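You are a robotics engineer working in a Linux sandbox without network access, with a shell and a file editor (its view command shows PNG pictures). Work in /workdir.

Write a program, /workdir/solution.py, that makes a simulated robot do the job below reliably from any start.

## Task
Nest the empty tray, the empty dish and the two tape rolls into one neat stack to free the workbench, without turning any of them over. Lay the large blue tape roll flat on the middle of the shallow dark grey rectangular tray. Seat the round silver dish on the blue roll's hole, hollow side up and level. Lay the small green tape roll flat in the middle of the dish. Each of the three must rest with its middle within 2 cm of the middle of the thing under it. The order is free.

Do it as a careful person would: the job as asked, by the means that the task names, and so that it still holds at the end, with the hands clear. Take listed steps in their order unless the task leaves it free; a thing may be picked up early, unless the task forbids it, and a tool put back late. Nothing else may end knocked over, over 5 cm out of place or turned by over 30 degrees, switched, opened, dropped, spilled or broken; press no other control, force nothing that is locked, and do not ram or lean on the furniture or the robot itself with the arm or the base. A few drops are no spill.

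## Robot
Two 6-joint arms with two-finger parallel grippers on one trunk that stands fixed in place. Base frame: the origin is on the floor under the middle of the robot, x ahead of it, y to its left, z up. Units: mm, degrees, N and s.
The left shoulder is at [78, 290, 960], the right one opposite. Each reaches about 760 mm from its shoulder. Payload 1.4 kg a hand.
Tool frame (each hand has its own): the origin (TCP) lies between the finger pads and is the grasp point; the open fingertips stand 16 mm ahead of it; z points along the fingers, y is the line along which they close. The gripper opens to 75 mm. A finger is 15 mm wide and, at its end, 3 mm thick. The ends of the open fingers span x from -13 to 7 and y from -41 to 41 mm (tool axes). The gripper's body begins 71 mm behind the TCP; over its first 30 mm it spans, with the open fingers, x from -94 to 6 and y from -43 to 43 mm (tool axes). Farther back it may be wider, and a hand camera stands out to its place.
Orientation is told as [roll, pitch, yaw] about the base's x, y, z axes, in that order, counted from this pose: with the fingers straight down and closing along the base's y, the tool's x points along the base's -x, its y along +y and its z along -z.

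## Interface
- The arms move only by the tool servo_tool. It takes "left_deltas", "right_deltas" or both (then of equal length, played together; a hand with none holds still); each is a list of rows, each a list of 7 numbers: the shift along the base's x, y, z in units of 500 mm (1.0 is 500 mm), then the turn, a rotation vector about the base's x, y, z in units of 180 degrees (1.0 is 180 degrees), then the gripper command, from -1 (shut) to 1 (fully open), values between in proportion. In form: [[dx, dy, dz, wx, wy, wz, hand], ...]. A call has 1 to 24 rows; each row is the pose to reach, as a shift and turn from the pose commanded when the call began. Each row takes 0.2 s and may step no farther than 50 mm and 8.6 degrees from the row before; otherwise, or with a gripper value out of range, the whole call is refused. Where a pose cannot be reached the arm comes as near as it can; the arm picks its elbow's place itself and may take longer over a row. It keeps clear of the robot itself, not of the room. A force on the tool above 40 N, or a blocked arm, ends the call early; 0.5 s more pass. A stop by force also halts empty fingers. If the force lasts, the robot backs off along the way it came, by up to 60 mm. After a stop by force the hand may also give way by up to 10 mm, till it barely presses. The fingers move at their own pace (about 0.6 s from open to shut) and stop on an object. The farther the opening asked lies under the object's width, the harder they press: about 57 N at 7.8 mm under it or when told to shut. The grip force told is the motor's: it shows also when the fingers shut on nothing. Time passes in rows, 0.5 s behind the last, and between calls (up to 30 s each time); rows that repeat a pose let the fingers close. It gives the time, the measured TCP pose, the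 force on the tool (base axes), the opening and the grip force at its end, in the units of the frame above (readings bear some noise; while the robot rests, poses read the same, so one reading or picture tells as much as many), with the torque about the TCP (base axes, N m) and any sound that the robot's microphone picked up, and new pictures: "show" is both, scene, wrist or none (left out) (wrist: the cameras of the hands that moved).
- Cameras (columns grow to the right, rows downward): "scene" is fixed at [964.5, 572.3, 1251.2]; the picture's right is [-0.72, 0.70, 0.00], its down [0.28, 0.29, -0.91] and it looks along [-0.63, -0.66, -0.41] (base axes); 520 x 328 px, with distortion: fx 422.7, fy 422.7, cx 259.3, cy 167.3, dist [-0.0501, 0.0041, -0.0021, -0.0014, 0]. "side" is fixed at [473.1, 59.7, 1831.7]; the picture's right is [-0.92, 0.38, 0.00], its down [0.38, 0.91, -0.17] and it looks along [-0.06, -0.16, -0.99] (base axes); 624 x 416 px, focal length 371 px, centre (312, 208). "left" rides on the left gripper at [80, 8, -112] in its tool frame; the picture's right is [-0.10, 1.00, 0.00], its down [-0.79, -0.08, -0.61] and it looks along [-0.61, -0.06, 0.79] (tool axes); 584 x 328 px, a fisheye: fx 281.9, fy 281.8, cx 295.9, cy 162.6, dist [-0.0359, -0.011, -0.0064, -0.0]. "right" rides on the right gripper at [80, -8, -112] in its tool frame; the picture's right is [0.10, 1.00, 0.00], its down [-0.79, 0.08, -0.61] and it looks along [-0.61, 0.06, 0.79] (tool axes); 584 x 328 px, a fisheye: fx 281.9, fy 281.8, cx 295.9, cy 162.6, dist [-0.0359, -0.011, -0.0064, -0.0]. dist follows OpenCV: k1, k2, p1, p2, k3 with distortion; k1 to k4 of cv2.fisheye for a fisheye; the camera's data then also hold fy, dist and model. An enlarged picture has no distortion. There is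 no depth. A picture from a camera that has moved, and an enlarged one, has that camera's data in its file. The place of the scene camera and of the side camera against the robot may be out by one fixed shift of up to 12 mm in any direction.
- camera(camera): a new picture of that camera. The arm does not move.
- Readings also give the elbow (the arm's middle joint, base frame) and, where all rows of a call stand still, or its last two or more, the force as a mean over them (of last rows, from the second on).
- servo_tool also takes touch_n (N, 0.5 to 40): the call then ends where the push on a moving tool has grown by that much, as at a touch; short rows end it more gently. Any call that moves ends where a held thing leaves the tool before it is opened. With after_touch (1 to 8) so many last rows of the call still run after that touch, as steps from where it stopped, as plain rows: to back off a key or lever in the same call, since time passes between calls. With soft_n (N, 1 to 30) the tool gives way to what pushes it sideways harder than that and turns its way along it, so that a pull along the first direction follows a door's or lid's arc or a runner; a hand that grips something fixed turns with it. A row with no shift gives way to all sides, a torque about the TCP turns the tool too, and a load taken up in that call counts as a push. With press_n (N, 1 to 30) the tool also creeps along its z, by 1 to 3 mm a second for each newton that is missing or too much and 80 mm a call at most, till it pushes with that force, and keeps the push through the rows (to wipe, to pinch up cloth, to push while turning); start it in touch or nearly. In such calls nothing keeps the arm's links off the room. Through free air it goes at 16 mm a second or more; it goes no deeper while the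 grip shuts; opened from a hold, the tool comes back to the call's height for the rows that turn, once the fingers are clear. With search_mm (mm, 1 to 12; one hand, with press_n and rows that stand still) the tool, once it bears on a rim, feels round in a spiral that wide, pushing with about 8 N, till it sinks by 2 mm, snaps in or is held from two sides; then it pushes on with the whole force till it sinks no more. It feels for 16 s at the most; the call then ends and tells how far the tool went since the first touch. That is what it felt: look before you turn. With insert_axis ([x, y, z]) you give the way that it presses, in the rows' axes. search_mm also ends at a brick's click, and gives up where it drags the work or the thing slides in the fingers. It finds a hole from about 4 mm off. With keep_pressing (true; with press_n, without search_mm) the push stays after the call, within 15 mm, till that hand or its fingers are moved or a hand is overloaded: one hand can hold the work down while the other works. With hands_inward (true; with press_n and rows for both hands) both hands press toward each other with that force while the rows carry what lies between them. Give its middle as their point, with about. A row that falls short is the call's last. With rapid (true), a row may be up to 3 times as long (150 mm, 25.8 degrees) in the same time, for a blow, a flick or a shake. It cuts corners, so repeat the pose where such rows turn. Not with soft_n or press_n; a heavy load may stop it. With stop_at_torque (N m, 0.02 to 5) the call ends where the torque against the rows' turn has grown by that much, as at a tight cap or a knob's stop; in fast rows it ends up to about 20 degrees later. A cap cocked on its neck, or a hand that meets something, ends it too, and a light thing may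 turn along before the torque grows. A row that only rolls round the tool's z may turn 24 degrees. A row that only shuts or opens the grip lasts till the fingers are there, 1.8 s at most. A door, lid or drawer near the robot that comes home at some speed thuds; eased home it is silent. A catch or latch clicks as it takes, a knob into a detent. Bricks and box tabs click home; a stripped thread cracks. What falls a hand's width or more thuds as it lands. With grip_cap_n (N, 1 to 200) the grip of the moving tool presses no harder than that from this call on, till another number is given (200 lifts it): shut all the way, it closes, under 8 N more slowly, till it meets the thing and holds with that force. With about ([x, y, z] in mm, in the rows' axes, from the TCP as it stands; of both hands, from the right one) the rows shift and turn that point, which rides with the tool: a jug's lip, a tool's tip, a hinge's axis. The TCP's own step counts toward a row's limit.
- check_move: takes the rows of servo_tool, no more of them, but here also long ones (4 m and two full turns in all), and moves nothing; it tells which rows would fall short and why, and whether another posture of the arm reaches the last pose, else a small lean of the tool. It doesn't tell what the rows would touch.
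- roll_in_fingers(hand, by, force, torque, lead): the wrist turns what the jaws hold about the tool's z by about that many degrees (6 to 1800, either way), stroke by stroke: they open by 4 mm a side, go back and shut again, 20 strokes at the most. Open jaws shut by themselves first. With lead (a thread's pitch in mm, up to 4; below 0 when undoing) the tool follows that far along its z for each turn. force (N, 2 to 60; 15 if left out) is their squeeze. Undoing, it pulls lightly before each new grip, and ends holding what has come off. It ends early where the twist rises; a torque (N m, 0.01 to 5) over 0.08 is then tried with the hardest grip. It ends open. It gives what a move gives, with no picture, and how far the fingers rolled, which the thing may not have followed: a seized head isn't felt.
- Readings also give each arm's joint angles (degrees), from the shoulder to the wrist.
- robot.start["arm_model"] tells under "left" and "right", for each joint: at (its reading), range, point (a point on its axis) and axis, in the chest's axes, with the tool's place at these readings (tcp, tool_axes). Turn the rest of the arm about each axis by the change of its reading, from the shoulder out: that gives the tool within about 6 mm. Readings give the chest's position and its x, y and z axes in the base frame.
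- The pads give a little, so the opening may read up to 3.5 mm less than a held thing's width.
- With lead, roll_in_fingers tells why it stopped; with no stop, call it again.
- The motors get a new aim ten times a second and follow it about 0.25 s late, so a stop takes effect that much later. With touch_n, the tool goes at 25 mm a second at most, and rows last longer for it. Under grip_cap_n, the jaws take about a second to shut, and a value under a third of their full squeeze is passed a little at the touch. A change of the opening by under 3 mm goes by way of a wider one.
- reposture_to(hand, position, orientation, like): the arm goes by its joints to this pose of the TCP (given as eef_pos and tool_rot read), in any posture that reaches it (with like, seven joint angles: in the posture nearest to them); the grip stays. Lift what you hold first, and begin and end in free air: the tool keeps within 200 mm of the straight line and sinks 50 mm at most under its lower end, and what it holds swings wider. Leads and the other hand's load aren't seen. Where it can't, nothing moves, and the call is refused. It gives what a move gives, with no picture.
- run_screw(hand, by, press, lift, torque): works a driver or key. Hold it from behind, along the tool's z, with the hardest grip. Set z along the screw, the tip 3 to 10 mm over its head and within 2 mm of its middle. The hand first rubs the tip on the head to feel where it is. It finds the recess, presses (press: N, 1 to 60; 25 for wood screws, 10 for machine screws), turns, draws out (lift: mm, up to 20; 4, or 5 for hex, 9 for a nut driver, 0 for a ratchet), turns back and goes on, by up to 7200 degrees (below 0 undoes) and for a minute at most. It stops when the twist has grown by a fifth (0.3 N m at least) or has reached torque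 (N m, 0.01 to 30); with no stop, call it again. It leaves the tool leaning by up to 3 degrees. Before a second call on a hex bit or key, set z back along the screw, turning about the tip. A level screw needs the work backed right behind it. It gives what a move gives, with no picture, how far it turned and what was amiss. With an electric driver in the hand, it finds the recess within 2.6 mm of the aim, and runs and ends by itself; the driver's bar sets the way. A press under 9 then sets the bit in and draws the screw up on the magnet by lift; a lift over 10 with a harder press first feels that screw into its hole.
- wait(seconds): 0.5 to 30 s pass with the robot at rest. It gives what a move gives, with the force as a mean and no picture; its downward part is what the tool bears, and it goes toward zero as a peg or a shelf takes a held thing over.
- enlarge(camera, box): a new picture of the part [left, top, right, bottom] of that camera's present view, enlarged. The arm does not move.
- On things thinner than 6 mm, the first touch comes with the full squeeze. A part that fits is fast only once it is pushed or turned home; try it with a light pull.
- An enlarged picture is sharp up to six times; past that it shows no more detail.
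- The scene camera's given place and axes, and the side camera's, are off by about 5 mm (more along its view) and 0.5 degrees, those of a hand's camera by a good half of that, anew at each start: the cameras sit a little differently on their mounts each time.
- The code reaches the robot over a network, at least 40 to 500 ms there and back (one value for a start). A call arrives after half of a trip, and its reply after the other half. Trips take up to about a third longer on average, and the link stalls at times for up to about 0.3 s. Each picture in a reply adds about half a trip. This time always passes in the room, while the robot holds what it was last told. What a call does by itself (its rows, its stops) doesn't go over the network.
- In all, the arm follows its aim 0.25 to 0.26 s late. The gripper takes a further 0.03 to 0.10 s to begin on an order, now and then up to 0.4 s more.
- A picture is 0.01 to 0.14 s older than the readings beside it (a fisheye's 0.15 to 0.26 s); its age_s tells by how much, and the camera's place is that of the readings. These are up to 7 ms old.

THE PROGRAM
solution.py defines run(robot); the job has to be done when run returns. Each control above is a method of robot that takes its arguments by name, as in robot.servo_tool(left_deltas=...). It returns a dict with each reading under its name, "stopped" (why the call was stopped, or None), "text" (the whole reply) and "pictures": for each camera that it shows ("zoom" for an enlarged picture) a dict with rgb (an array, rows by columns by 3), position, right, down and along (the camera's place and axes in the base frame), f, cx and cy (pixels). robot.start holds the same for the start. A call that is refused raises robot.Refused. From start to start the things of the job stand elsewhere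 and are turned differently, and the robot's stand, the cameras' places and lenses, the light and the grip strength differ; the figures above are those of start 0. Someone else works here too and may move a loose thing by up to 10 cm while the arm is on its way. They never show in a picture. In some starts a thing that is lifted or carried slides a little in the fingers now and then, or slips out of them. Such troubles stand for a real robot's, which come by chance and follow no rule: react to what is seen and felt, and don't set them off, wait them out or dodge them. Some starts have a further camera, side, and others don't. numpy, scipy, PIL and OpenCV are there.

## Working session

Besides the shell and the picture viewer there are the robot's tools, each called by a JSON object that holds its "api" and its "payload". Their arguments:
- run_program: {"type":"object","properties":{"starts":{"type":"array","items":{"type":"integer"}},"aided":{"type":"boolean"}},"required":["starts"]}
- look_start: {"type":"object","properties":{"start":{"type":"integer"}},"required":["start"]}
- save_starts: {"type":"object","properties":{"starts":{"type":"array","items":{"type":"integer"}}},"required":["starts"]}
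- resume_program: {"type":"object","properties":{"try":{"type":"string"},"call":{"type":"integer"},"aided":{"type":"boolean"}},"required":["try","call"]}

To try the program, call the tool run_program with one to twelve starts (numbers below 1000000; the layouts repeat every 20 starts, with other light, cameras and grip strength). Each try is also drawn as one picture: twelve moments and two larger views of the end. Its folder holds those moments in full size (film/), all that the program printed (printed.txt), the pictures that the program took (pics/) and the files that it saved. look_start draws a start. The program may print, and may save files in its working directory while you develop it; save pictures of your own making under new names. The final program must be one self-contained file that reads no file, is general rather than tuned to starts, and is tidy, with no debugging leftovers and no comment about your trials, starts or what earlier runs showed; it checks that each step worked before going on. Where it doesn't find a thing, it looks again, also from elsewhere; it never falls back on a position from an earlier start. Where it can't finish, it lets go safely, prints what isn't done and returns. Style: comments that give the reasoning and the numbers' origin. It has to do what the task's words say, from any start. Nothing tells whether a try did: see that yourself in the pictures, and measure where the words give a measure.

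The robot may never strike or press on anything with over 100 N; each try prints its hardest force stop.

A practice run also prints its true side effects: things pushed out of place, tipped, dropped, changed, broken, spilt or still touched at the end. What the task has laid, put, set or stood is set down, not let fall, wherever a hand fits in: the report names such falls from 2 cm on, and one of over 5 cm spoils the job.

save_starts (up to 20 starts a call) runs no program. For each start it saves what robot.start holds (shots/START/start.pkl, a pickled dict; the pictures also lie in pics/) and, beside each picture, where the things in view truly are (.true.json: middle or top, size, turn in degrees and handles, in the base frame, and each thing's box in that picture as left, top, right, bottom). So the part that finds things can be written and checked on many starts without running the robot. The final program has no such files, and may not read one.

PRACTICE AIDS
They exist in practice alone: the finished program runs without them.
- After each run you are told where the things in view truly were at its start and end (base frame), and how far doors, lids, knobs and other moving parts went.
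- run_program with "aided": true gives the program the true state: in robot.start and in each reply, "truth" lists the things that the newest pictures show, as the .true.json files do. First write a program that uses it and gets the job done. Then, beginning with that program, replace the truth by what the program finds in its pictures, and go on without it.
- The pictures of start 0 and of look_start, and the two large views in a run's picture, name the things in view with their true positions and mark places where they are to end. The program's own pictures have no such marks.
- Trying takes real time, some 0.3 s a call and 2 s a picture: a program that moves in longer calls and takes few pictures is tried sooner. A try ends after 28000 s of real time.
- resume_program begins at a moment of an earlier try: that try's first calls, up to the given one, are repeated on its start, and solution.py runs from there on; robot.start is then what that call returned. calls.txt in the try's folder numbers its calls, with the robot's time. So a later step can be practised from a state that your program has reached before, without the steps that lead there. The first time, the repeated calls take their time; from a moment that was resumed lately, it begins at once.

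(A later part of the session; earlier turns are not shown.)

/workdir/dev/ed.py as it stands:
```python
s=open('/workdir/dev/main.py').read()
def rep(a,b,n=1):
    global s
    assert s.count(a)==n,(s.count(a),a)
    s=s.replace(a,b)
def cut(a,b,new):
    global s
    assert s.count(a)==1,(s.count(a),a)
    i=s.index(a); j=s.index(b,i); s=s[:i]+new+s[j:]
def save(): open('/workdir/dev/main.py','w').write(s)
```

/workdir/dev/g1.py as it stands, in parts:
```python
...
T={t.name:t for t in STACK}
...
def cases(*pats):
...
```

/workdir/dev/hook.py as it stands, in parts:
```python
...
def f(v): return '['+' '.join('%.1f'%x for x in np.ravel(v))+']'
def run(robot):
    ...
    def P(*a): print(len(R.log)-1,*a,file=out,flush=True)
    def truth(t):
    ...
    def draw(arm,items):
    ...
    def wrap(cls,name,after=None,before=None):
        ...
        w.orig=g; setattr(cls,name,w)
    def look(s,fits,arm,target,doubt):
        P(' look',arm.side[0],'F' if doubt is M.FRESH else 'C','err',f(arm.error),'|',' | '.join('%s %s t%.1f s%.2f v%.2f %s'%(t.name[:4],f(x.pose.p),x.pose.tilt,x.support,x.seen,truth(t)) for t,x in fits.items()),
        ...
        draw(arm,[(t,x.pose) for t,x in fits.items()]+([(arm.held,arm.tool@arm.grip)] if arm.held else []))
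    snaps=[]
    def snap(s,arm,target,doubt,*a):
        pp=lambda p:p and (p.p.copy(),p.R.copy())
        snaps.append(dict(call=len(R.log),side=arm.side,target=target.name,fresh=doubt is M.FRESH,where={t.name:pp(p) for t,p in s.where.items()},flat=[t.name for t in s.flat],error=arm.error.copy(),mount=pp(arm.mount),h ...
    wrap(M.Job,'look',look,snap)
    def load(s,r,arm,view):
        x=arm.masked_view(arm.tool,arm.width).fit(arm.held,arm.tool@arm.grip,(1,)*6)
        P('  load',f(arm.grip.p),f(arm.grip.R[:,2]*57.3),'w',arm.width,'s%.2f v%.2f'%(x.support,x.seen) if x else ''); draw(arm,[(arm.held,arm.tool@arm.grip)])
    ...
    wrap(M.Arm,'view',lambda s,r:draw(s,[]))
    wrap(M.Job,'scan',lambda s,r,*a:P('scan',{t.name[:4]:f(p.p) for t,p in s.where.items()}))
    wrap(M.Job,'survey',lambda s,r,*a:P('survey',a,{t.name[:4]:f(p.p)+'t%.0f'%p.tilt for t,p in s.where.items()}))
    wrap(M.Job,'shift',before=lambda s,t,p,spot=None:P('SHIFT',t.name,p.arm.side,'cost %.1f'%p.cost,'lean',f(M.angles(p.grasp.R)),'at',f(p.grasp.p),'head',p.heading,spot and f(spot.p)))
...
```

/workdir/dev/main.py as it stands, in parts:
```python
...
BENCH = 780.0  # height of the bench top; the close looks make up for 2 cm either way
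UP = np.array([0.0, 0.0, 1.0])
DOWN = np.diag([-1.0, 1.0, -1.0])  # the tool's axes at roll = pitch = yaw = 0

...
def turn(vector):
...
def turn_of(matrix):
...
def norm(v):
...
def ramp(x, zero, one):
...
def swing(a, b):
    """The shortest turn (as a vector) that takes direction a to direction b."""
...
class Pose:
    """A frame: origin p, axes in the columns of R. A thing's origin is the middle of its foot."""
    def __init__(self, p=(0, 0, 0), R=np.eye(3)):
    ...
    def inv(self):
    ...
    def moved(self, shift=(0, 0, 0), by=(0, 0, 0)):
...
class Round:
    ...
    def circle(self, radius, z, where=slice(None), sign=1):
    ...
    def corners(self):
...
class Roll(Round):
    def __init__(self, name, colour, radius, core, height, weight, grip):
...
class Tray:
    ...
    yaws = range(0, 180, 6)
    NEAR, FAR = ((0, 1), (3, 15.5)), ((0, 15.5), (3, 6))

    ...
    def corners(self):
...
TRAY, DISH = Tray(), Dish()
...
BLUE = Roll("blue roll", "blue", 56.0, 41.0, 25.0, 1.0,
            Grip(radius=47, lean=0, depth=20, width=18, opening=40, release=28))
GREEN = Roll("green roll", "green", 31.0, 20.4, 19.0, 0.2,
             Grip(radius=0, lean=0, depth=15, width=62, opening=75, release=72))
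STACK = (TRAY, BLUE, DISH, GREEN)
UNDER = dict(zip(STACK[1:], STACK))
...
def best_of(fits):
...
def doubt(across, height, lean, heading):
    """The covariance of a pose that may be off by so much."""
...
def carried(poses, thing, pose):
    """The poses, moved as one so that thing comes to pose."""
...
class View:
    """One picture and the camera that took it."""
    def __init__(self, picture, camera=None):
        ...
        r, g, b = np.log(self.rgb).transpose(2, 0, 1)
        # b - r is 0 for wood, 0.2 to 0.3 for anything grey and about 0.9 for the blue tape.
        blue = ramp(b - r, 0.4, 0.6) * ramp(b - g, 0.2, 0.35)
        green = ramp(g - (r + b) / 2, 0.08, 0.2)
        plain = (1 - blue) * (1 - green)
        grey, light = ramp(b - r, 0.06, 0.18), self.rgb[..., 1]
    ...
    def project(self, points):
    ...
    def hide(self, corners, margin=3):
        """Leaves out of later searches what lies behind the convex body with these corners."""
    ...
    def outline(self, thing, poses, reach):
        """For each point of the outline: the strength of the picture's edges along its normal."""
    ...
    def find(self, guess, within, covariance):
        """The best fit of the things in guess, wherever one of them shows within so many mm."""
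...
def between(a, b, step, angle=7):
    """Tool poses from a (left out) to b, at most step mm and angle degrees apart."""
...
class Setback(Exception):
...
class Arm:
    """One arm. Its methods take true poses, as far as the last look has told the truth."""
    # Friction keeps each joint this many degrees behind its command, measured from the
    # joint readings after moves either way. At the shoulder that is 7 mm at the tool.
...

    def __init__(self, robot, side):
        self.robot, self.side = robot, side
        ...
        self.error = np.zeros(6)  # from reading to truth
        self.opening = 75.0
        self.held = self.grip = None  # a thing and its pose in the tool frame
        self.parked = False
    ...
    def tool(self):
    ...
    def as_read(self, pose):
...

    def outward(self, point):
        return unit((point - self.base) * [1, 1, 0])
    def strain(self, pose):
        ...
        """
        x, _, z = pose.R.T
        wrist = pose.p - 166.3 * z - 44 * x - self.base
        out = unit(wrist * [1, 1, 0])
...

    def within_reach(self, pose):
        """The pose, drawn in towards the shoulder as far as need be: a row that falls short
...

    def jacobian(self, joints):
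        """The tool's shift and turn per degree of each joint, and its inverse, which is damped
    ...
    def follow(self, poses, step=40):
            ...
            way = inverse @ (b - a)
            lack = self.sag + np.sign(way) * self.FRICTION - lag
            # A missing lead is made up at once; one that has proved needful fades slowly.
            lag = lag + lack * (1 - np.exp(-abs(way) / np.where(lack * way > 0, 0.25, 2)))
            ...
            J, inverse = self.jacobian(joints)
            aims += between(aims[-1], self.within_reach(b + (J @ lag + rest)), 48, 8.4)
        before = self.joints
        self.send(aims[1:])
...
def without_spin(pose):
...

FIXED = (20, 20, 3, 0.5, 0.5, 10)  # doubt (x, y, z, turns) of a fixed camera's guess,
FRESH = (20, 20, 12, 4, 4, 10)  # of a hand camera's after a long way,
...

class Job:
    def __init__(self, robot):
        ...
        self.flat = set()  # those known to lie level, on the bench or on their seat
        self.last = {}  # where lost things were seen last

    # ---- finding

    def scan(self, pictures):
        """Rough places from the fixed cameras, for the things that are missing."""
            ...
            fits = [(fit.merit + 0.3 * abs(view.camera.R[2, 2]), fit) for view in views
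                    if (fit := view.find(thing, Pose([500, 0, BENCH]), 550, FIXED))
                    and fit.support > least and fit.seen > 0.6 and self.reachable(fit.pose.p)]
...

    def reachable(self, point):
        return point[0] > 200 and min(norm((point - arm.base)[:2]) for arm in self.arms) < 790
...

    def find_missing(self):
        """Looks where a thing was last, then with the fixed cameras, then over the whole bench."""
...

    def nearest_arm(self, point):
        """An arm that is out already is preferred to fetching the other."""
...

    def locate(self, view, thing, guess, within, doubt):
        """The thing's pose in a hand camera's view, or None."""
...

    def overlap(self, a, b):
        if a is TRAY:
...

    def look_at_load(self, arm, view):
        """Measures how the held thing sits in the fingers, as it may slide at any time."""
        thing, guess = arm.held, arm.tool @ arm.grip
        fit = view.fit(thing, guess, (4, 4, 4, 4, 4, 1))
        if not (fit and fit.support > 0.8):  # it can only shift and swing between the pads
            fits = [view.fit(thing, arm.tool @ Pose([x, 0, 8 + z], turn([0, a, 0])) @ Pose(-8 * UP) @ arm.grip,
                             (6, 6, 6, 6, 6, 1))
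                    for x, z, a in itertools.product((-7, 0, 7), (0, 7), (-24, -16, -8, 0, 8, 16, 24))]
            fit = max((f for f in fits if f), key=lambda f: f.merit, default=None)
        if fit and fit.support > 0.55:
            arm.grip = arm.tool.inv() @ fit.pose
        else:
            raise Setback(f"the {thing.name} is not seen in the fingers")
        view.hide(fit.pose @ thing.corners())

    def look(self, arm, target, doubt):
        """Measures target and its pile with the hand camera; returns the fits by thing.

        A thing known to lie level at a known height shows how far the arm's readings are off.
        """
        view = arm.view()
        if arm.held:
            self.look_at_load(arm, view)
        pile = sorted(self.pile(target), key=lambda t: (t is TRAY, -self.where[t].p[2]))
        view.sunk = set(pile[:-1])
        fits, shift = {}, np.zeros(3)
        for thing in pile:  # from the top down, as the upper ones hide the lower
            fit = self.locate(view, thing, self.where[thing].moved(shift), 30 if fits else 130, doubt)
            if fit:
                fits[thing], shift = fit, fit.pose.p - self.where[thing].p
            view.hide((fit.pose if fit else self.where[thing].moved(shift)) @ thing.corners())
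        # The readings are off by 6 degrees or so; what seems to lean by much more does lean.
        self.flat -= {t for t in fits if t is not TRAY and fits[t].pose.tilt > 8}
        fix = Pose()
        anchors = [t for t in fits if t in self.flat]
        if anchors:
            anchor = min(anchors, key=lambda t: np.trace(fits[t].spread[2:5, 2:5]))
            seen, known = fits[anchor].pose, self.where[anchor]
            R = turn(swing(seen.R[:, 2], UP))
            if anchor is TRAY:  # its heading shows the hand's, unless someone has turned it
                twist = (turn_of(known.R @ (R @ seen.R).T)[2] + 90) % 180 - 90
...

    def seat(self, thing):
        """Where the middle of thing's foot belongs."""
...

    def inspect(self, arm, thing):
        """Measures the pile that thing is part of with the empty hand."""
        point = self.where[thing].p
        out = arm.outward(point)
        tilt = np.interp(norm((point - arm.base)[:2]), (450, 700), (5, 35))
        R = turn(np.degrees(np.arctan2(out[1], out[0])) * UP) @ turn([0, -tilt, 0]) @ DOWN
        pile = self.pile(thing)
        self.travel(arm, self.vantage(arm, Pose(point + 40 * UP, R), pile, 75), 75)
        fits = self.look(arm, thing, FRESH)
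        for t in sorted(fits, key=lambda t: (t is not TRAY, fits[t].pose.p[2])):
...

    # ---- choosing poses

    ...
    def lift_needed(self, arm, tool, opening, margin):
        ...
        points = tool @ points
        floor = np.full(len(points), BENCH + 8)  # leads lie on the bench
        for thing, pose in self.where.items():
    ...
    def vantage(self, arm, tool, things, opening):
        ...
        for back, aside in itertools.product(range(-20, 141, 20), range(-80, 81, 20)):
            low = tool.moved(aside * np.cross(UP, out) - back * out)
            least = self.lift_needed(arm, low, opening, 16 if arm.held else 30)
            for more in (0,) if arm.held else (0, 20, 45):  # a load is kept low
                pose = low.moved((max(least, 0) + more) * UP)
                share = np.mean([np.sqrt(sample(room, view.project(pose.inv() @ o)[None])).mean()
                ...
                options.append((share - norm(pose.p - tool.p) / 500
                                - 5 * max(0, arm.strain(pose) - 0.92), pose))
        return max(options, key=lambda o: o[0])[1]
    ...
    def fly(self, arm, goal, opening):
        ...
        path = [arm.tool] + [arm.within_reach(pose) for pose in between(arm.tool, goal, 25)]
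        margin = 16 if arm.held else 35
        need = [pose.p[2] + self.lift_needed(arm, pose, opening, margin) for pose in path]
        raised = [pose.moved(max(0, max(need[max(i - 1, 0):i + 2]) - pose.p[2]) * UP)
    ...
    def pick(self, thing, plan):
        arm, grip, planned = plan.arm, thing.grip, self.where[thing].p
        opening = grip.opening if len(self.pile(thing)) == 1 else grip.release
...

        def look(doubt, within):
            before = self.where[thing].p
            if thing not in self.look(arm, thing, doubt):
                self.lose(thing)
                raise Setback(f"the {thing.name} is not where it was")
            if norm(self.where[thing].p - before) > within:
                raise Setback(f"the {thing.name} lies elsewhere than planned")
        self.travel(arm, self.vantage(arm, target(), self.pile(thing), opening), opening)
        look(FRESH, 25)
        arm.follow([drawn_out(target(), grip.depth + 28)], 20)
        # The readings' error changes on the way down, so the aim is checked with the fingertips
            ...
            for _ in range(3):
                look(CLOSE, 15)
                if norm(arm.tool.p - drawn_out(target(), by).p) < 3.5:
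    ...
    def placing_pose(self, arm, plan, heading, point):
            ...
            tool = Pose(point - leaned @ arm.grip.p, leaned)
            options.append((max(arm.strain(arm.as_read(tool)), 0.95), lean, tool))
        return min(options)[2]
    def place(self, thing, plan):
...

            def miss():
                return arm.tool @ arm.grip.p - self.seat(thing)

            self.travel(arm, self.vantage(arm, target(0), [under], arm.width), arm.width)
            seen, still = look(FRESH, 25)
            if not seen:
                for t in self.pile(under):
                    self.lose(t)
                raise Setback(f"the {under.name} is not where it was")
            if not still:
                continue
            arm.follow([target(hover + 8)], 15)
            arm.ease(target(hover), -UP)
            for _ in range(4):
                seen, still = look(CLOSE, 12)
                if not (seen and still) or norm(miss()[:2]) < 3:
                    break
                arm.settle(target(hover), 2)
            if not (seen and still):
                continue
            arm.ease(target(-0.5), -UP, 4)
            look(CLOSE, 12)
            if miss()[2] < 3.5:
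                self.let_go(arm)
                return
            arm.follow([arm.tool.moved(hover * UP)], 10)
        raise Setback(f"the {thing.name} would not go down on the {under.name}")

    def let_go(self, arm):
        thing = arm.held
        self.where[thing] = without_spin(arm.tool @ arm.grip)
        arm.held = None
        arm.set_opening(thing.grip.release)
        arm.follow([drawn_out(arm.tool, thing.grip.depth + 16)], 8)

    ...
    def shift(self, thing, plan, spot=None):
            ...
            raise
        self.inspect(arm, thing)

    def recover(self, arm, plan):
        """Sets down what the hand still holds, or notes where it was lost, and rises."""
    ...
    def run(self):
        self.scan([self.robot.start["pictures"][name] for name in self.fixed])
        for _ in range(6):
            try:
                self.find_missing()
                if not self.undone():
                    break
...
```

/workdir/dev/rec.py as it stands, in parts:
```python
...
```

```bash
cd /workdir/dev && python3 - <<'E'
from ed import *
rep("((0, 1), (3, 15.5)), ((0, 15.5), (3, 6))","((0, 1), (2.6, 15.5)), ((0, 15.5), (2.6, 6))")
rep("ramp(b - r, 0.4, 0.6) * ramp(b - g, 0.2, 0.35)","ramp(b - r, 0.45, 0.65) * ramp(b - g, 0.2, 0.35)")
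rep("plain = (1 - blue) * (1 - green)","plain = ramp(b - r, 0.8, 0.55) * (1 - green)")
rep("0.2 to 0.3 for anything grey and about 0.9 for the blue tape","0.2 to 0.5 for anything grey and 0.6 to 1.3 for the blue tape")
# ---- arm
cut("    # Friction keeps each joint","    def __init__(self, robot, side)",'''    # Degrees by which each joint stays behind its command, fitted to its readings after moves
    # either way: by friction, by more friction per m of reach, and per N m of load.
    FRICTION = np.array([0.16, 0.1, 0, 0.33, 0.33, 0.26, 0.2])
    PER_REACH = np.array([0, 1.1, 0, 0.1, 0, 0, 0])
    PER_LOAD = np.array([0, 0.65, 0, 0.55, 5.5, 5.5, 5])

''')
rep('''        self.opening = 75.0
        self.held =''','''        self.spread = doubt(0, 10, 4, 0)  # how well its height and lean were known
        self.measured = self.reading  # at this reading
        self.opening = 75.0
        self.held =''')
rep('''    def outward(self, point):''','''    def doubt(self, across, heading):
        """How far off a level thing may appear. The readings' error changes with the posture,
        by about 6 mm and 2 degrees on a way of 300 mm."""
        change = self.reading - self.measured
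        way = 25 + min(norm(change[:3]) + 3 * norm(change[3:]), 300)
        return self.spread + doubt(across, 0.02 * way, 0.006 * way, heading)

    def correct(self, fix, spread):
        """Takes note that the truth lies at fix from what was believed."""
        self.error, self.measured = fix @ self.tool - self.reading, self.reading
        self.spread = np.pad(spread[2:5, 2:5], (2, 1))

    def outward(self, point):''')
rep('''        x, _, z = pose.R.T
        wrist =''','''        pose = self.as_read(pose)
        x, _, z = pose.R.T
        wrist =''')
cut("    def within_reach(self, pose):","    def jacobian",'''    def within_reach(self, pose, most=0.97):
        """The pose, drawn in towards the shoulder as far as need be."""
        for back in range(0, 150):
            near = pose.moved(-back * self.outward(pose.p))
            if self.strain(near) <= most:
                return near
        return pose

''')
rep('''            lack = self.sag + np.sign(way) * self.FRICTION - lag
''','''            lever = np.degrees(J[2]) / 1000
            lack = (self.sag + self.PER_LOAD * lever * (self.held.weight if self.held else 0)
                    + np.sign(way) * (self.FRICTION + self.PER_REACH * abs(lever)) - lag)
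''')
rep('''            aims += between(aims[-1], self.within_reach(b + (J @ lag + rest)), 48, 8.4)
''','''            aim = self.within_reach(b + (J @ lag + rest) + self.error, 1.03)  # else the call would end
            aims += between(aims[-1], self.as_read(aim), 48, 8.4)
''')
rep("max(arm.strain(arm.as_read(tool)), 0.95)","max(arm.strain(tool), 0.95)")
cut("FIXED = (20","class Job:","")
rep("view.find(thing, Pose([500, 0, BENCH]), 550, FIXED)","view.find({thing: Pose([500, 0, BENCH])}, 550, doubt(20, 3, 0.5, 10))")
cut("    def scan(self, pictures):","    def reachable",'''    def scan(self, views, thing):
        """The thing's rough pose from the fixed cameras, or None."""
        # Only the rolls have their colours; glare may take much of their outline.
        least = 0.15 if isinstance(thing, Roll) else 0.45
        fits = [(fit.merit + 0.3 * abs(view.camera.R[2, 2]), fit.poses[thing])  # from above is truer
                for view in views
                if (fit := view.find({thing: Pose([500, 0, BENCH])}, 550, doubt(20, 3, 0.5, 10)))
                and fit.support > least and fit.seen > 0.6 and self.reachable(fit.poses[thing].p)]
        return max(fits, key=lambda f: f[0], default=(0, None))[1]

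''')
cut("    def find_missing(self):","    def nearest_arm",'''    def missing(self):
        return [thing for thing in STACK if thing not in self.where]

    def find_missing(self):
        """Looks where a thing was last, then where the fixed cameras show it, then all over."""
        for thing in STACK:
            if thing in self.missing() and thing in self.last:
                self.survey(self.last.pop(thing).p)
        if self.missing():
            for arm in self.arms:
                self.park(arm)
            views = [View(self.robot.camera(camera=name)["pictures"][name]) for name in self.fixed]
            for thing in STACK:
                if thing in self.missing() and (pose := self.scan(views, thing)):
                    self.survey(pose.p)
        for y, x in itertools.product((330, 100, -100, -330), (400, 600)):
            if self.missing():
                self.survey(np.array([x, y, BENCH]))
        if self.missing():
            raise Setback("not found: " + ", ".join(thing.name for thing in self.missing()))

    def overlook(self, arm, point, height):
        """Takes the empty hand to where its camera looks steeply down on point."""
        point = np.array([*point[:2], BENCH])
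        out = arm.outward(point)
        R = turn(np.degrees(np.arctan2(out[1], out[0])) * UP) @ turn([0, -12, 0]) @ DOWN
        back = min(0.55 * height - 65, norm((point - arm.base)[:2]) - 270)
        self.travel(arm, arm.within_reach(Pose(point - back * out + height * UP, R), 0.9), 75)

    def survey(self, point):
        """Looks round point for the missing things, on the bench and on top of one another."""
        arm = self.nearest_arm(point)
        self.overlook(arm, point, 190)
        view, found = arm.view(), []
        view.cover = self.where
        for thing in STACK[::-1] * 2:  # twice, as each one found tells what it hides of the others
            if thing in self.missing():
                fit = best_of(self.locate(view, {thing: Pose([*point[:2], BENCH + z])}, 200,
                                          arm.doubt(20, 10) + doubt(0, 6, 2, 0), leaning=z == 0)
                              for z in (0, TRAY.seat + BLUE.seat)[:2 if thing in (DISH, GREEN) else 1])
                if fit and self.reachable(fit.poses[thing].p):
                    self.where.update(fit.poses)
                    found.append(thing)
        self.judge(found)

''')
cut("    def locate(self, view","    def overlap",'''    def locate(self, view, guess, within, covariance, leaning=False):
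        """The fit of the things in guess to a hand camera's view, or None."""
        fit = view.fit(guess, covariance)
        if not (fit and fit.merit > 0.85):
            fit = best_of([fit, view.find(guess, within, covariance + doubt(10, 0, 0, 5))])
        if leaning and TRAY not in guess and not (fit and fit.merit > 0.8):
            (thing, pose), = guess.items()
            fit = best_of([fit] + [view.find({thing: Pose(pose.p + 0.7 * lean * UP, turn(lean * axis))},
                                             within, covariance + doubt(10, 6, 6, 0))
                                   for lean, axis in itertools.product((12, 26), Round.out[::9])])
        return fit if fit and fit.merit > 0.62 else None

''')
cut("    def look_at_load(self","    def seat(self, thing)",'''    def look_at_load(self, arm, view):
        """Measures how the held thing sits in the fingers, as it may slide at any time."""
        thing = arm.held
        fit = view.fit({thing: arm.tool @ arm.grip}, doubt(2, 2, 2, 1))
        if not (fit and fit.support > 0.85):  # it can only shift and swing between the pads
            fit = best_of([fit] + [view.fit({thing: arm.tool @ Pose([x, 0, 8 + z], turn([0, a, 0]))
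                                             @ Pose(-8 * UP) @ arm.grip}, doubt(6, 6, 6, 1))
                                   for x, z, a in itertools.product((-7, 0, 7), (0, 7), range(-24, 25, 8))])
        if not (fit and fit.support > 0.6):
            raise Setback(f"the {thing.name} is not seen in the fingers")
        arm.grip = arm.tool.inv() @ fit.poses[thing]
        view.hide(fit.poses[thing] @ thing.corners())

    def look(self, arm, target, within):
        """Measures target's pile, which may have been moved by so many mm, with the hand's camera.

        What is known to lie level at a known height is fitted first, as one. It shows how far
        the arm's readings are off. Returns whether target is there.
        """
        view = arm.view()
        if arm.held:
            self.look_at_load(arm, view)
        view.cover = self.where
        pile = self.pile(target)
        level = {t: self.where[t] for t in pile if t in self.flat}
        if level:
            fit = self.locate(view, level, within, arm.doubt(within / 6, within / 12))
            if not fit:
                return False
            first = next(iter(level))
            seen, known = fit.poses[first], level[first]
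            R = turn(swing(seen.R[:, 2], UP))
            if first is TRAY:  # its heading shows the hand's, unless someone has moved it
                twist = (turn_of(known.R @ (R @ seen.R).T)[2] + 90) % 180 - 90
                if abs(twist + arm.error[5]) < 8 and norm(seen.p - known.p) < 40:
                    R = turn(twist * UP) @ R
            fix = Pose([*seen.p[:2], known.p[2]], R) @ Pose(-seen.p)
            arm.correct(fix, fit.spread)
            view.camera = fix @ view.camera
            self.where.update(carried({t: self.where[t] for t in pile}, first, fix @ seen))
        there = {}
        for thing in pile[::-1]:  # then each by itself, from the top down
            guess = {thing: self.where[thing]}
            if thing in self.flat:
                fit = view.fit(guess, doubt(3, 1, 0.5, 1))
                if fit and fit.seen < 0.35:  # too little of it shows to tell more
                    continue
                fit = self.locate(view, guess, 20, doubt(3, 1, 0.5, 1))
            else:
                fit = self.locate(view, guess, 30 if level else within,
                                  arm.doubt(8, 1) + doubt(0, 4, 4, 0), leaning=True)
            there[thing] = bool(fit)
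            if fit and thing in self.flat:
                self.lay(thing, fit.poses[thing], guess[thing].p[2])
            elif fit:
                self.where[thing] = without_spin(fit.poses[thing])
        return there.get(target, True)

    def judge(self, things):
        """Decides from their measured poses whether these things lie level, and on what."""
        for thing in sorted(things, key=lambda t: (t is not TRAY, self.where[t].p[2])):
            pose = self.where[thing]
            below = [t for t in self.pile(thing) if t is not thing and self.where[t].p[2] < pose.p[2] + 5]
            if thing is TRAY or not below and pose.tilt < 8 and pose.p[2] < BENCH + 18:
                self.lay(thing, pose, BENCH)
                continue
            # A roll caught on the tray's rim leans by 5 degrees or more.
            z = max((self.where[t].p[2] + t.seat for t in below if t in self.flat), default=BENCH)
            if pose.tilt < 3.5 and abs(pose.p[2] - z) < 6:
                self.lay(thing, pose, z)
            else:
                self.where[thing] = without_spin(pose)

''')
cut("    def inspect(self, arm, thing):","    # ---- choosing poses",'''    def inspect(self, arm, thing):
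        """Measures with the empty hand how thing has come to lie."""
        self.overlook(arm, self.where[thing].p, 125)
        if not self.look(arm, thing, 130):
            self.lose(thing)
            raise Setback(f"the {thing.name} is not where it was")
        self.judge([t for t in self.pile(thing) if t not in self.flat])

''')
rep("least = self.lift_needed(arm, low, opening, 16 if arm.held else 30)","least = self.lift_needed(arm, low, opening, CLEAR)")
rep('''            low = tool.moved(aside * np.cross(UP, out) - back * out)
''','''            low = tool.moved(aside * np.cross(UP, out) - back * out)
            if low.p[0] > tool.p[0] + 15:  # tall things may stand behind the work
                continue
''')
rep("- 5 * max(0, arm.strain(pose) - 0.92), pose))","- 5 * max(0, arm.strain(pose) - 0.88), pose))")
rep('''        margin = 16 if arm.held else 35
''','')
rep("self.lift_needed(arm, pose, opening, margin) for pose in path]","self.lift_needed(arm, pose, opening, CLEAR) for pose in path]")
rep("floor = np.full(len(points), BENCH + 8)  # leads lie on the bench","floor = np.full(len(points), BENCH)")
rep("UP = np.array([0.0, 0.0, 1.0])\n","CLEAR = 30.0  # height kept over things on the way: the arm may be 20 mm lower than it is sent\nUP = np.array([0.0, 0.0, 1.0])\n")
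rep('''        def look(doubt, within):
            before = self.where[thing].p
            if thing not in self.look(arm, thing, doubt):
                self.lose(thing)
                raise Setback(f"the {thing.name} is not where it was")
            if norm(self.where[thing].p - before) > within:''','''        def look(within):
            before = self.where[thing].p
            if not self.look(arm, thing, within):
                self.lose(thing)
                raise Setback(f"the {thing.name} is not where it was")
            if norm(self.where[thing].p - before) > min(within / 2, 25):''')
rep("        look(FRESH, 25)\n        arm.follow","        look(130)\n        arm.follow")
rep("look(CLOSE, 15)","look(30)")
rep("arm, grip, planned = plan.arm, thing.grip, self.where[thing].p","arm, grip = plan.arm, thing.grip")
cut("            def look(doubt, within):","    def let_go",'''            def miss():
                return arm.tool @ arm.grip.p - self.seat(thing)

            before = self.seat(thing)
            self.travel(arm, self.vantage(arm, target(0), [under], arm.width), arm.width)
            if not self.look(arm, under, 130):
                self.suspect = under
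                raise Setback(f"the {under.name} is not seen where it was")
            if norm(self.seat(thing) - before) > 25:
                continue
            arm.follow([target(hover + 12)], 15)
            arm.ease(target(hover), -UP, 6)
            for _ in range(4):
                seen = self.look(arm, under, 30)
                if not (seen and 2.5 < norm(miss()[:2]) < 15):
                    break
                arm.settle(target(hover), 1.8)
            if not seen or norm(miss()[:2]) > 8:
                continue
            arm.ease(target(-0.5), -UP, 4)
            if miss()[2] < 4.5:  # on a rim it would be 10 mm too high
                self.let_go(arm)
                return
            arm.follow([arm.tool.moved(hover * UP)], 10)
        raise Setback(f"the {thing.name} would not go down on the {under.name}")

''')
rep("        self.let_go(arm)\n        self.judge(thing)\n","        self.let_go(arm)\n")
rep("        self.last = {}  # where lost things were seen last\n","        self.last = {}  # where lost things were seen last\n        self.unchecked = []  # things that need another look before the job goes on\n")
rep("self.suspect = under","self.unchecked.append(under)")
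rep('''        self.where[thing] = without_spin(arm.tool @ arm.grip)
        arm.held = None
''','''        self.where[thing] = without_spin(arm.tool @ arm.grip)
        self.unchecked.append(thing)
        arm.held = None
''')
rep('''            raise
        self.inspect(arm, thing)
''','''            raise
''')
rep('''    def inspect(self, arm, thing):
        """Measures with the empty hand how thing has come to lie."""
''','''    def inspect(self, thing):
        """Measures with an empty hand how thing has come to lie."""
        arm = self.nearest_arm(self.where[thing].p)
''')
rep('''        self.scan([self.robot.start["pictures"][name] for name in self.fixed])
''','''        views = [View(self.robot.start["pictures"][name]) for name in self.fixed]
        for thing in STACK:
            if pose := self.scan(views, thing):
                self.lay(thing, pose, BENCH)
''')
rep('''                self.find_missing()
                if not self.undone():''','''                while self.unchecked:
                    if (thing := self.unchecked.pop()) in self.where:
                        self.inspect(thing)
                self.find_missing()
                if not self.undone():''')
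rep("for _ in range(6):\n            try:","for _ in range(8):\n            try:")
save()
h=open('hook.py').read()
i=h.index("    def look(s,fits"); j=h.index("    snaps=[]")
h=h[:i]+'''    fits=[]
    wrap(M.Job,'locate',lambda s,x,view,guess,*a,**k:fits.append(('+'.join(t.name[:1] for t in guess),x)))
    def look(s,ok,arm,target,within):
        d=lambda t,p:'%s %s t%.1f %s'%(t.name[:2],f(p.p),p.tilt,truth(t))
        P(' look',arm.side[0],'F' if within>50 else 'C','' if ok else 'NO','e'+f(arm.error[2:]),' '.join('%s:%s'%(n,'%d/%d/%.1f'%(x.support*100,x.seen*100,x.surprise) if x else '-') for n,x in fits),'|',d(target,s.where[target]),('| H '+d(arm.held,arm.tool@arm.grip)) if arm.held else '')
        draw(arm,[(t,s.where[t]) for t in s.pile(target)]+([(arm.held,arm.tool@arm.grip)] if arm.held else []))
'''+h[j:]
h=h.replace("fresh=doubt is M.FRESH,","fresh=doubt>50,spread=arm.spread,measured=pp(arm.measured),").replace("        pp=lambda","        fits.clear(); pp=lambda")
h=h.replace("fit(arm.held,arm.tool@arm.grip,(1,)*6)","fit({arm.held:arm.tool@arm.grip},M.doubt(1,1,1,1))")
h=h.replace("lambda s,r,*a:P('scan',{t.name[:4]:f(p.p) for t,p in s.where.items()})","lambda s,r,v,t:P('scan',t.name[:2],r and f(r.p),truth(t))")
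h=h.replace("P('survey',a,{t.name[:4]:f(p.p)+'t%.0f'%p.tilt for t,p in s.where.items()})","P('survey',f(a),{t.name[:2]:f(p.p)+'t%.0f'%p.tilt+truth(t) for t,p in s.where.items()})")
open('hook.py','w').write(h)
E
cat > g2.py <<'E'
# re-runs logged looks with the present code; prints error of held-vs-target offset
from g1 import *
from hook import f
import time
fits=[]; loc=Job.locate
def L(s,view,guess,*a,**k): x=loc(s,view,guess,*a,**k); fits.append(('+'.join(t.name[:1] for t in guess),x)); return x
Job.locate=L; last={}
for name,s,j,a,tr in cases(*sys.argv[1:]):
    if name=='008_start3' and s['call']>161 or name=='008_start4' and s['call']>96: continue
    if 'spread' in s: a.spread=s['spread']; a.measured=Pose(*s['measured'])
    elif a in last: a.error=np.r_[s['error'][:2],last[a][2:5],s['error'][5]]
    t=T[s['target']]; fits.clear(); t0=time.time()
    try: ok=j.look(a,t,130 if s['fresh'] else 30)
    except Setback as e: ok=str(e)
    last[a]=a.error; o=''
    c=lambda t,p:(p@(t.height/2*UP))-tr[t]['centre']
    if a.held in tr and t in tr: o='H'+f(c(a.held,a.tool@a.grip)-c(t,j.where[t])*[1,1,0])
    elif t in UNDER and UNDER[t] in j.pile(t) and t in tr and UNDER[t] in tr: o='S'+f(c(t,j.where[t])-c(UNDER[t],j.where[UNDER[t]])*[1,1,0])+' t%.1f'%j.where[t].tilt
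    if o or ok is not True or fits[0][1].merit<0.8: print(name[-7:],s['call'],ok,'e'+f(a.error[2:5]),' '.join('%s:%s'%(n,'%d/%d/%.0f'%(x.support*100,x.seen*100,x.surprise) if x else '-') for n,x in fits),o)
E
python3 g2.py '007*' '008_start[034]'
```

```text
_start1 22 True e[-2.1 2.0 1.9] t:70/43/1 t:74/43/0 H[0.5 -0.6 0.1]
_start1 27 True e[-2.2 1.0 2.4] t:79/50/1 t:85/50/0 H[-0.8 0.6 1.4]
_start1 34 True e[-2.3 0.5 2.7] t:89/48/1 t:88/49/0 H[-1.4 1.0 0.3]
_start1 39 True e[-1.4 1.3 4.3] t:65/58/2 b:85/100/1 t:65/62/0 S[5.8 1.1 0.3] t2.3
_start1 42 True e[5.1 -0.2 -2.1] d:78/100/1 d:78/100/0 
_start1 48 True e[3.0 -0.5 -2.3] d:77/80/1 d:78/79/0 
_start1 60 True e[4.3 -0.5 -2.1] d:78/100/1 d:77/100/0 
_start1 64 True e[4.4 -0.6 -2.0] d:78/83/0 d:82/83/0 
_start1 74 True e[0.7 -1.0 -0.5] t+b:71/49/1 b:97/52/1 t:63/45/0 H[-0.7 -0.7 -0.5]
_start1 77 False e[0.7 -1.0 -0.5] t+b:- H[2.0 2.5 -1.4]
_start1 80 False e[0.7 -1.0 -0.5] t+b:- H[-0.4 -2.4 -0.7]
_start1 84 False e[0.7 -1.0 -0.5] t+b:- H[0.5 2.4 -0.5]
_start1 89 False e[0.7 -1.0 -0.5] t+b:- S[0.7 -0.7 -1.3] t0.7
_start1 105 True e[-2.5 2.4 1.8] t+b+d:70/44/0 d:95/93/0 H[0.6 0.5 -0.7]
_start1 108 True e[-2.8 2.0 2.3] t+b+d:74/41/1 d:90/62/0 H[0.9 0.8 -0.1]
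_start1 110 True e[-3.0 2.1 2.3] t+b+d:73/41/1 d:85/63/0 b:67/35/1 H[1.6 0.2 0.1]
_start1 118 True e[-2.9 2.4 2.3] t+b+d:81/45/1 d:88/52/1 b:86/39/1 t:88/48/1 H[0.1 -0.8 -0.7]
_start1 122 False e[-2.9 2.4 2.3] t+b+d:- S[0.8 -0.0 0.4] t0.8
_start0 14 True e[-3.7 0.4 1.3] b:80/86/1 b:80/86/0 
_start0 19 True e[2.7 -2.6 0.7] t:90/56/2 t:89/55/0 H[-0.4 -8.3 9.2]
_start0 21 True e[-4.1 -2.6 -0.2] t:71/45/3 t:69/46/1 H[-2.6 -0.9 4.7]
_start0 26 True e[-4.3 -2.6 -0.3] t:72/46/0 t:73/46/0 H[-2.6 -1.6 4.3]
_start0 34 True e[-4.4 -2.4 -0.3] t:67/51/0 t:64/51/0 H[-2.8 2.4 2.7]
_start0 37 False e[-4.4 -2.4 -0.3] t:- H[-1.1 -3.3 1.9]
_start0 40 True e[-4.5 -2.4 -0.3] t:72/49/0 t:72/50/1 H[-2.8 -1.1 4.2]
_start0 43 True e[-4.9 -2.4 -0.3] t:70/43/0 t:63/44/0 H[-2.9 3.4 2.1]
_start0 50 True e[-5.7 -2.2 -0.1] t:64/51/1 t:68/51/0 H[-2.8 1.5 2.8]
_start0 53 False e[-5.7 -2.2 -0.1] t:- H[-0.7 -3.3 0.5]
_start0 56 True e[-5.2 -1.9 -0.1] t:75/48/1 t:80/48/1 H[-1.6 -1.4 2.3]
_start0 64 False e[-5.2 -1.9 -0.1] t:- H[-3.1 -2.7 2.1]
_start0 67 False e[-5.2 -1.9 -0.1] t:- H[13.3 -12.3 2.4]
_start0 71 True e[-7.4 -1.8 0.3] t:86/42/1 t:83/42/0 H[-0.7 2.3 0.8]
_start0 76 True e[-7.3 -1.5 0.4] t:77/45/1 t:85/46/1 H[-1.2 1.7 1.1]
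_start0 78 True e[-7.7 -1.5 0.6] t:87/43/1 t:85/43/1 H[-1.3 1.0 1.4]
_start0 83 True e[-7.0 -1.3 0.8] t:85/44/1 t:91/45/0 H[-1.1 1.1 0.5]
_start0 110 True e[-4.1 -0.0 1.6] b:70/95/0 b:70/95/0 
_start0 115 True e[0.0 -2.0 1.3] t:95/66/2 t:96/67/0 H[1.2 -7.4 6.0]
_start0 117 True e[-0.4 -1.5 1.2] t:70/50/1 t:67/50/0 H[6.5 -7.5 7.8]
_start0 123 the blue roll is not seen in the fingers e[-0.4 -1.5 1.2]  H[0.9 -3.1 6.0]
_start0 128 True e[-1.5 -1.7 2.2] t:73/65/1 b:92/100/0 t:74/65/0 S[-1.8 0.0 1.7] t1.4
_start0 131 True e[3.6 -0.9 2.4] d:78/100/1 d:78/100/0 
_start0 135 True e[3.7 -0.9 2.2] d:69/82/0 d:71/82/0 
_start0 137 True e[3.0 -0.9 2.2] d:74/85/1 d:76/85/0 
_start0 141 True e[2.6 -1.1 2.2] d:78/77/0 d:78/76/0 
_start0 147 True e[0.2 -1.9 1.3] t+b:64/42/1 b:93/52/1 H[0.5 0.6 0.2]
_start0 150 False e[0.2 -1.9 1.3] t+b:- H[0.2 0.8 0.2]
_start0 154 False e[0.2 -1.9 1.3] t+b:- H[-0.1 -1.2 0.6]
_start0 158 False e[0.2 -1.9 1.3] t+b:- S[0.3 0.4 -1.1] t0.4
_start0 169 True e[-1.8 -2.4 -0.1] g:79/95/0 g:80/96/0 
_start0 174 False e[-1.8 -2.4 -0.1] t+b+d:- H[3.0 6.8 0.2]
_start0 177 False e[-1.8 -2.4 -0.1] t+b+d:- H[1.8 -6.0 0.6]
_start0 179 False e[-1.8 -2.4 -0.1] t+b+d:- H[0.6 -0.4 0.1]
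_start0 190 the green roll is not seen in the fingers e[-1.8 -2.4 -0.1]  H[-0.3 -0.3 0.5]
_start3 20 True e[7.8 0.9 1.8] t:80/57/2 t:98/56/0 H[16.2 -18.2 8.4]
_start3 25 True e[7.8 0.9 1.7] t:76/45/0 t:86/45/0 H[9.4 -7.8 9.1]
_start3 32 False e[7.8 0.9 1.7] t:- H[-0.3 -2.0 9.0]
_start3 37 False e[7.8 0.9 1.7] t:- S[-1.1 -1.1 1.9] t0.5
_start3 53 True e[-2.6 -0.7 0.3] t+b:79/47/0 b:96/57/0 t:- H[1.0 1.2 -1.7]
_start3 56 True e[-3.1 -0.5 0.2] t+b:70/33/0 H[1.5 1.1 -1.1]
_start3 58 True e[-3.0 -0.4 0.2] t+b:72/34/0 b:91/35/0 H[1.1 1.0 -1.7]
_start3 61 True e[-2.8 -0.4 0.2] t+b:76/32/0 H[1.5 1.1 -1.5]
_start3 65 False e[-2.8 -0.4 0.2] t+b:- S[1.8 1.1 -0.4] t0.5
_start3 83 True e[-2.6 -0.5 0.8] t+b+d:71/47/1 d:84/92/0 b:- H[0.2 -0.0 0.0]
_start3 86 True e[-3.4 -0.6 1.0] t+b+d:81/37/0 d:88/63/0 b:- H[0.4 -0.8 -0.1]
_start3 89 True e[-4.4 -0.6 1.0] t+b+d:73/39/1 d:90/68/0 b:- H[1.2 -0.5 -0.2]
_start3 97 True e[-3.5 -0.6 1.0] t+b+d:85/38/1 d:93/49/1 b:91/38/1 H[24.6 8.8 -3.5]
_start3 100 True e[-3.9 -0.5 0.8] t+b+d:83/36/1 d:69/79/1 H[-1.1 -2.6 -0.2]
_start3 104 True e[-3.3 -0.4 0.8] t+b+d:69/39/1 d:93/70/0 b:- H[0.4 -0.8 -0.1]
_start3 113 True e[-3.2 -0.5 0.9] t+b+d:83/38/0 d:91/48/1 b:87/37/0 H[-2.9 -2.3 -0.8]
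_start3 116 True e[-4.0 -0.6 1.0] t+b+d:88/35/1 d:86/66/0 H[0.8 0.1 -0.6]
_start3 121 True e[-3.2 -0.5 1.0] t+b+d:71/38/1 d:87/66/0 b:- H[0.4 -0.3 0.1]
_start3 130 True e[-3.3 -0.6 0.9] t+b+d:86/38/0 d:91/50/1 b:92/37/0 H[-2.6 -3.0 -0.7]
_start3 133 True e[-4.0 -0.5 0.8] t+b+d:85/35/0 d:83/79/0 H[0.7 -0.0 -0.2]
_start3 137 True e[-3.3 -0.3 0.8] t+b+d:71/36/1 d:94/38/1 b:90/37/0 H[-6.7 -7.8 2.9]
_start3 145 the green roll is not seen in the fingers e[-3.3 -0.3 0.8]  H[13.3 4.8 13.7]
_start3 161 False e[-1.8 -0.6 0.4] t+b+d:71/49/1 g:- d:85/59/0 b:84/48/1 t:80/41/0 S[-3.3 -3.3 22.4] t3.5
_start4 11 True e[11.5 3.4 -3.6] b:78/83/1 b:78/83/0 
_start4 17 True e[11.8 2.3 -2.6] t:87/61/1 t:83/61/1 H[10.8 -1.0 2.7]
_start4 19 True e[10.0 3.2 -2.0] t:77/46/2 t:78/46/0 H[-0.5 -0.5 0.8]
_start4 21 True e[10.4 3.3 -2.1] t:72/45/1 t:72/45/0 H[-0.5 0.4 -0.4]
_start4 27 True e[11.3 3.4 -2.1] t:73/49/1 t:73/50/0 H[-0.6 -0.3 -0.4]
_start4 35 False e[11.3 3.4 -2.1] t:- S[0.4 1.6 0.5] t1.0
_start4 38 True e[1.8 -0.2 -0.7] d:77/100/0 d:75/100/0 
_start4 42 True e[1.6 -0.2 -0.4] d:75/94/1 d:76/94/0 
_start4 45 True e[0.9 -0.2 -0.3] d:75/95/1 d:78/95/0 
_start4 55 True e[-0.6 1.8 3.2] t+b:83/29/3 b:93/47/0 t:- H[-12.4 4.1 4.4]
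_start4 71 True e[13.3 3.7 -2.6] d:78/100/1 d:78/100/0 
_start4 88 True e[9.6 2.5 -3.3] t+b:76/37/1 b:98/47/0 H[0.0 -1.1 -0.4]
_start4 90 True e[9.5 2.8 -3.3] t+b:69/30/0 H[0.8 -1.2 -1.3]
_start4 96 False e[9.5 2.8 -3.3] t+b:- H[8.9 -2.4 2.5]
```

```bash
cd /workdir/dev && cat > g3.py <<'E'
# draws the level fit for given run:call items; green = on edge, red = not
from g1 import *
ims=[]
for item in sys.argv[1:]:
    run,call=item.split(':')
    for name,s,j,a,tr in cases(run):
        if s['call']!=int(call): continue
        if 'spread' in s: a.spread=s['spread']; a.measured=Pose(*s['measured'])
        else: a.spread=doubt(0,4,1.5,0); a.measured=a.reading
        v=a.masked_view(a.tool,a.width); items=[]
        def pts(poses):
            for t in poses:
                seen,p,n,st,off=v.outline(t,poses,2.5); ok=((st>0.05)&(abs(off)<1.5)).any(1); items.append((v.project(p),ok))
        if a.held:
            try: j.look_at_load(a,a.masked_view(a.tool,a.width))
            except Setback: pass
            pts({a.held:a.tool@a.grip}); v.hide(a.tool@a.grip@a.held.corners())
        v.cover=j.where; g={t:j.where[t] for t in j.pile(T[s['target']]) if t in j.flat}
        f=best_of([v.fit(g,a.doubt(20,10)),v.find(g,130,a.doubt(20,10))]); pts(f.poses)
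        K=2; im=cv2.resize(((a.picture['rgb'][:,:,::-1]/255.)**0.65*255).astype(np.uint8),None,fx=K,fy=K,interpolation=cv2.INTER_CUBIC)
        for uv,ok in items:
            for u,o in zip(uv,ok): cv2.circle(im,tuple((((u+.5)*K-.5)*8).round().astype(int)),9,(0,255,0) if o else (0,0,255),-1,cv2.LINE_AA,3)
        im=im[:380,120:1020].copy(); cv2.putText(im,'%s %d/%d'%(item,f.support*100,f.seen*100),(2,370),0,0.6,(0,255,255),2); ims.append(im)
if len(ims)%2: ims.append(0*im)
cv2.imwrite('a.png',np.vstack([np.hstack(ims[i:i+2]) for i in range(0,len(ims),2)]))
E
python3 g3.py 008_start0:19 008_start3:20 007_start1:39 007_start1:77 008_start0:174 008_start3:37
```

```text
(no output)
```

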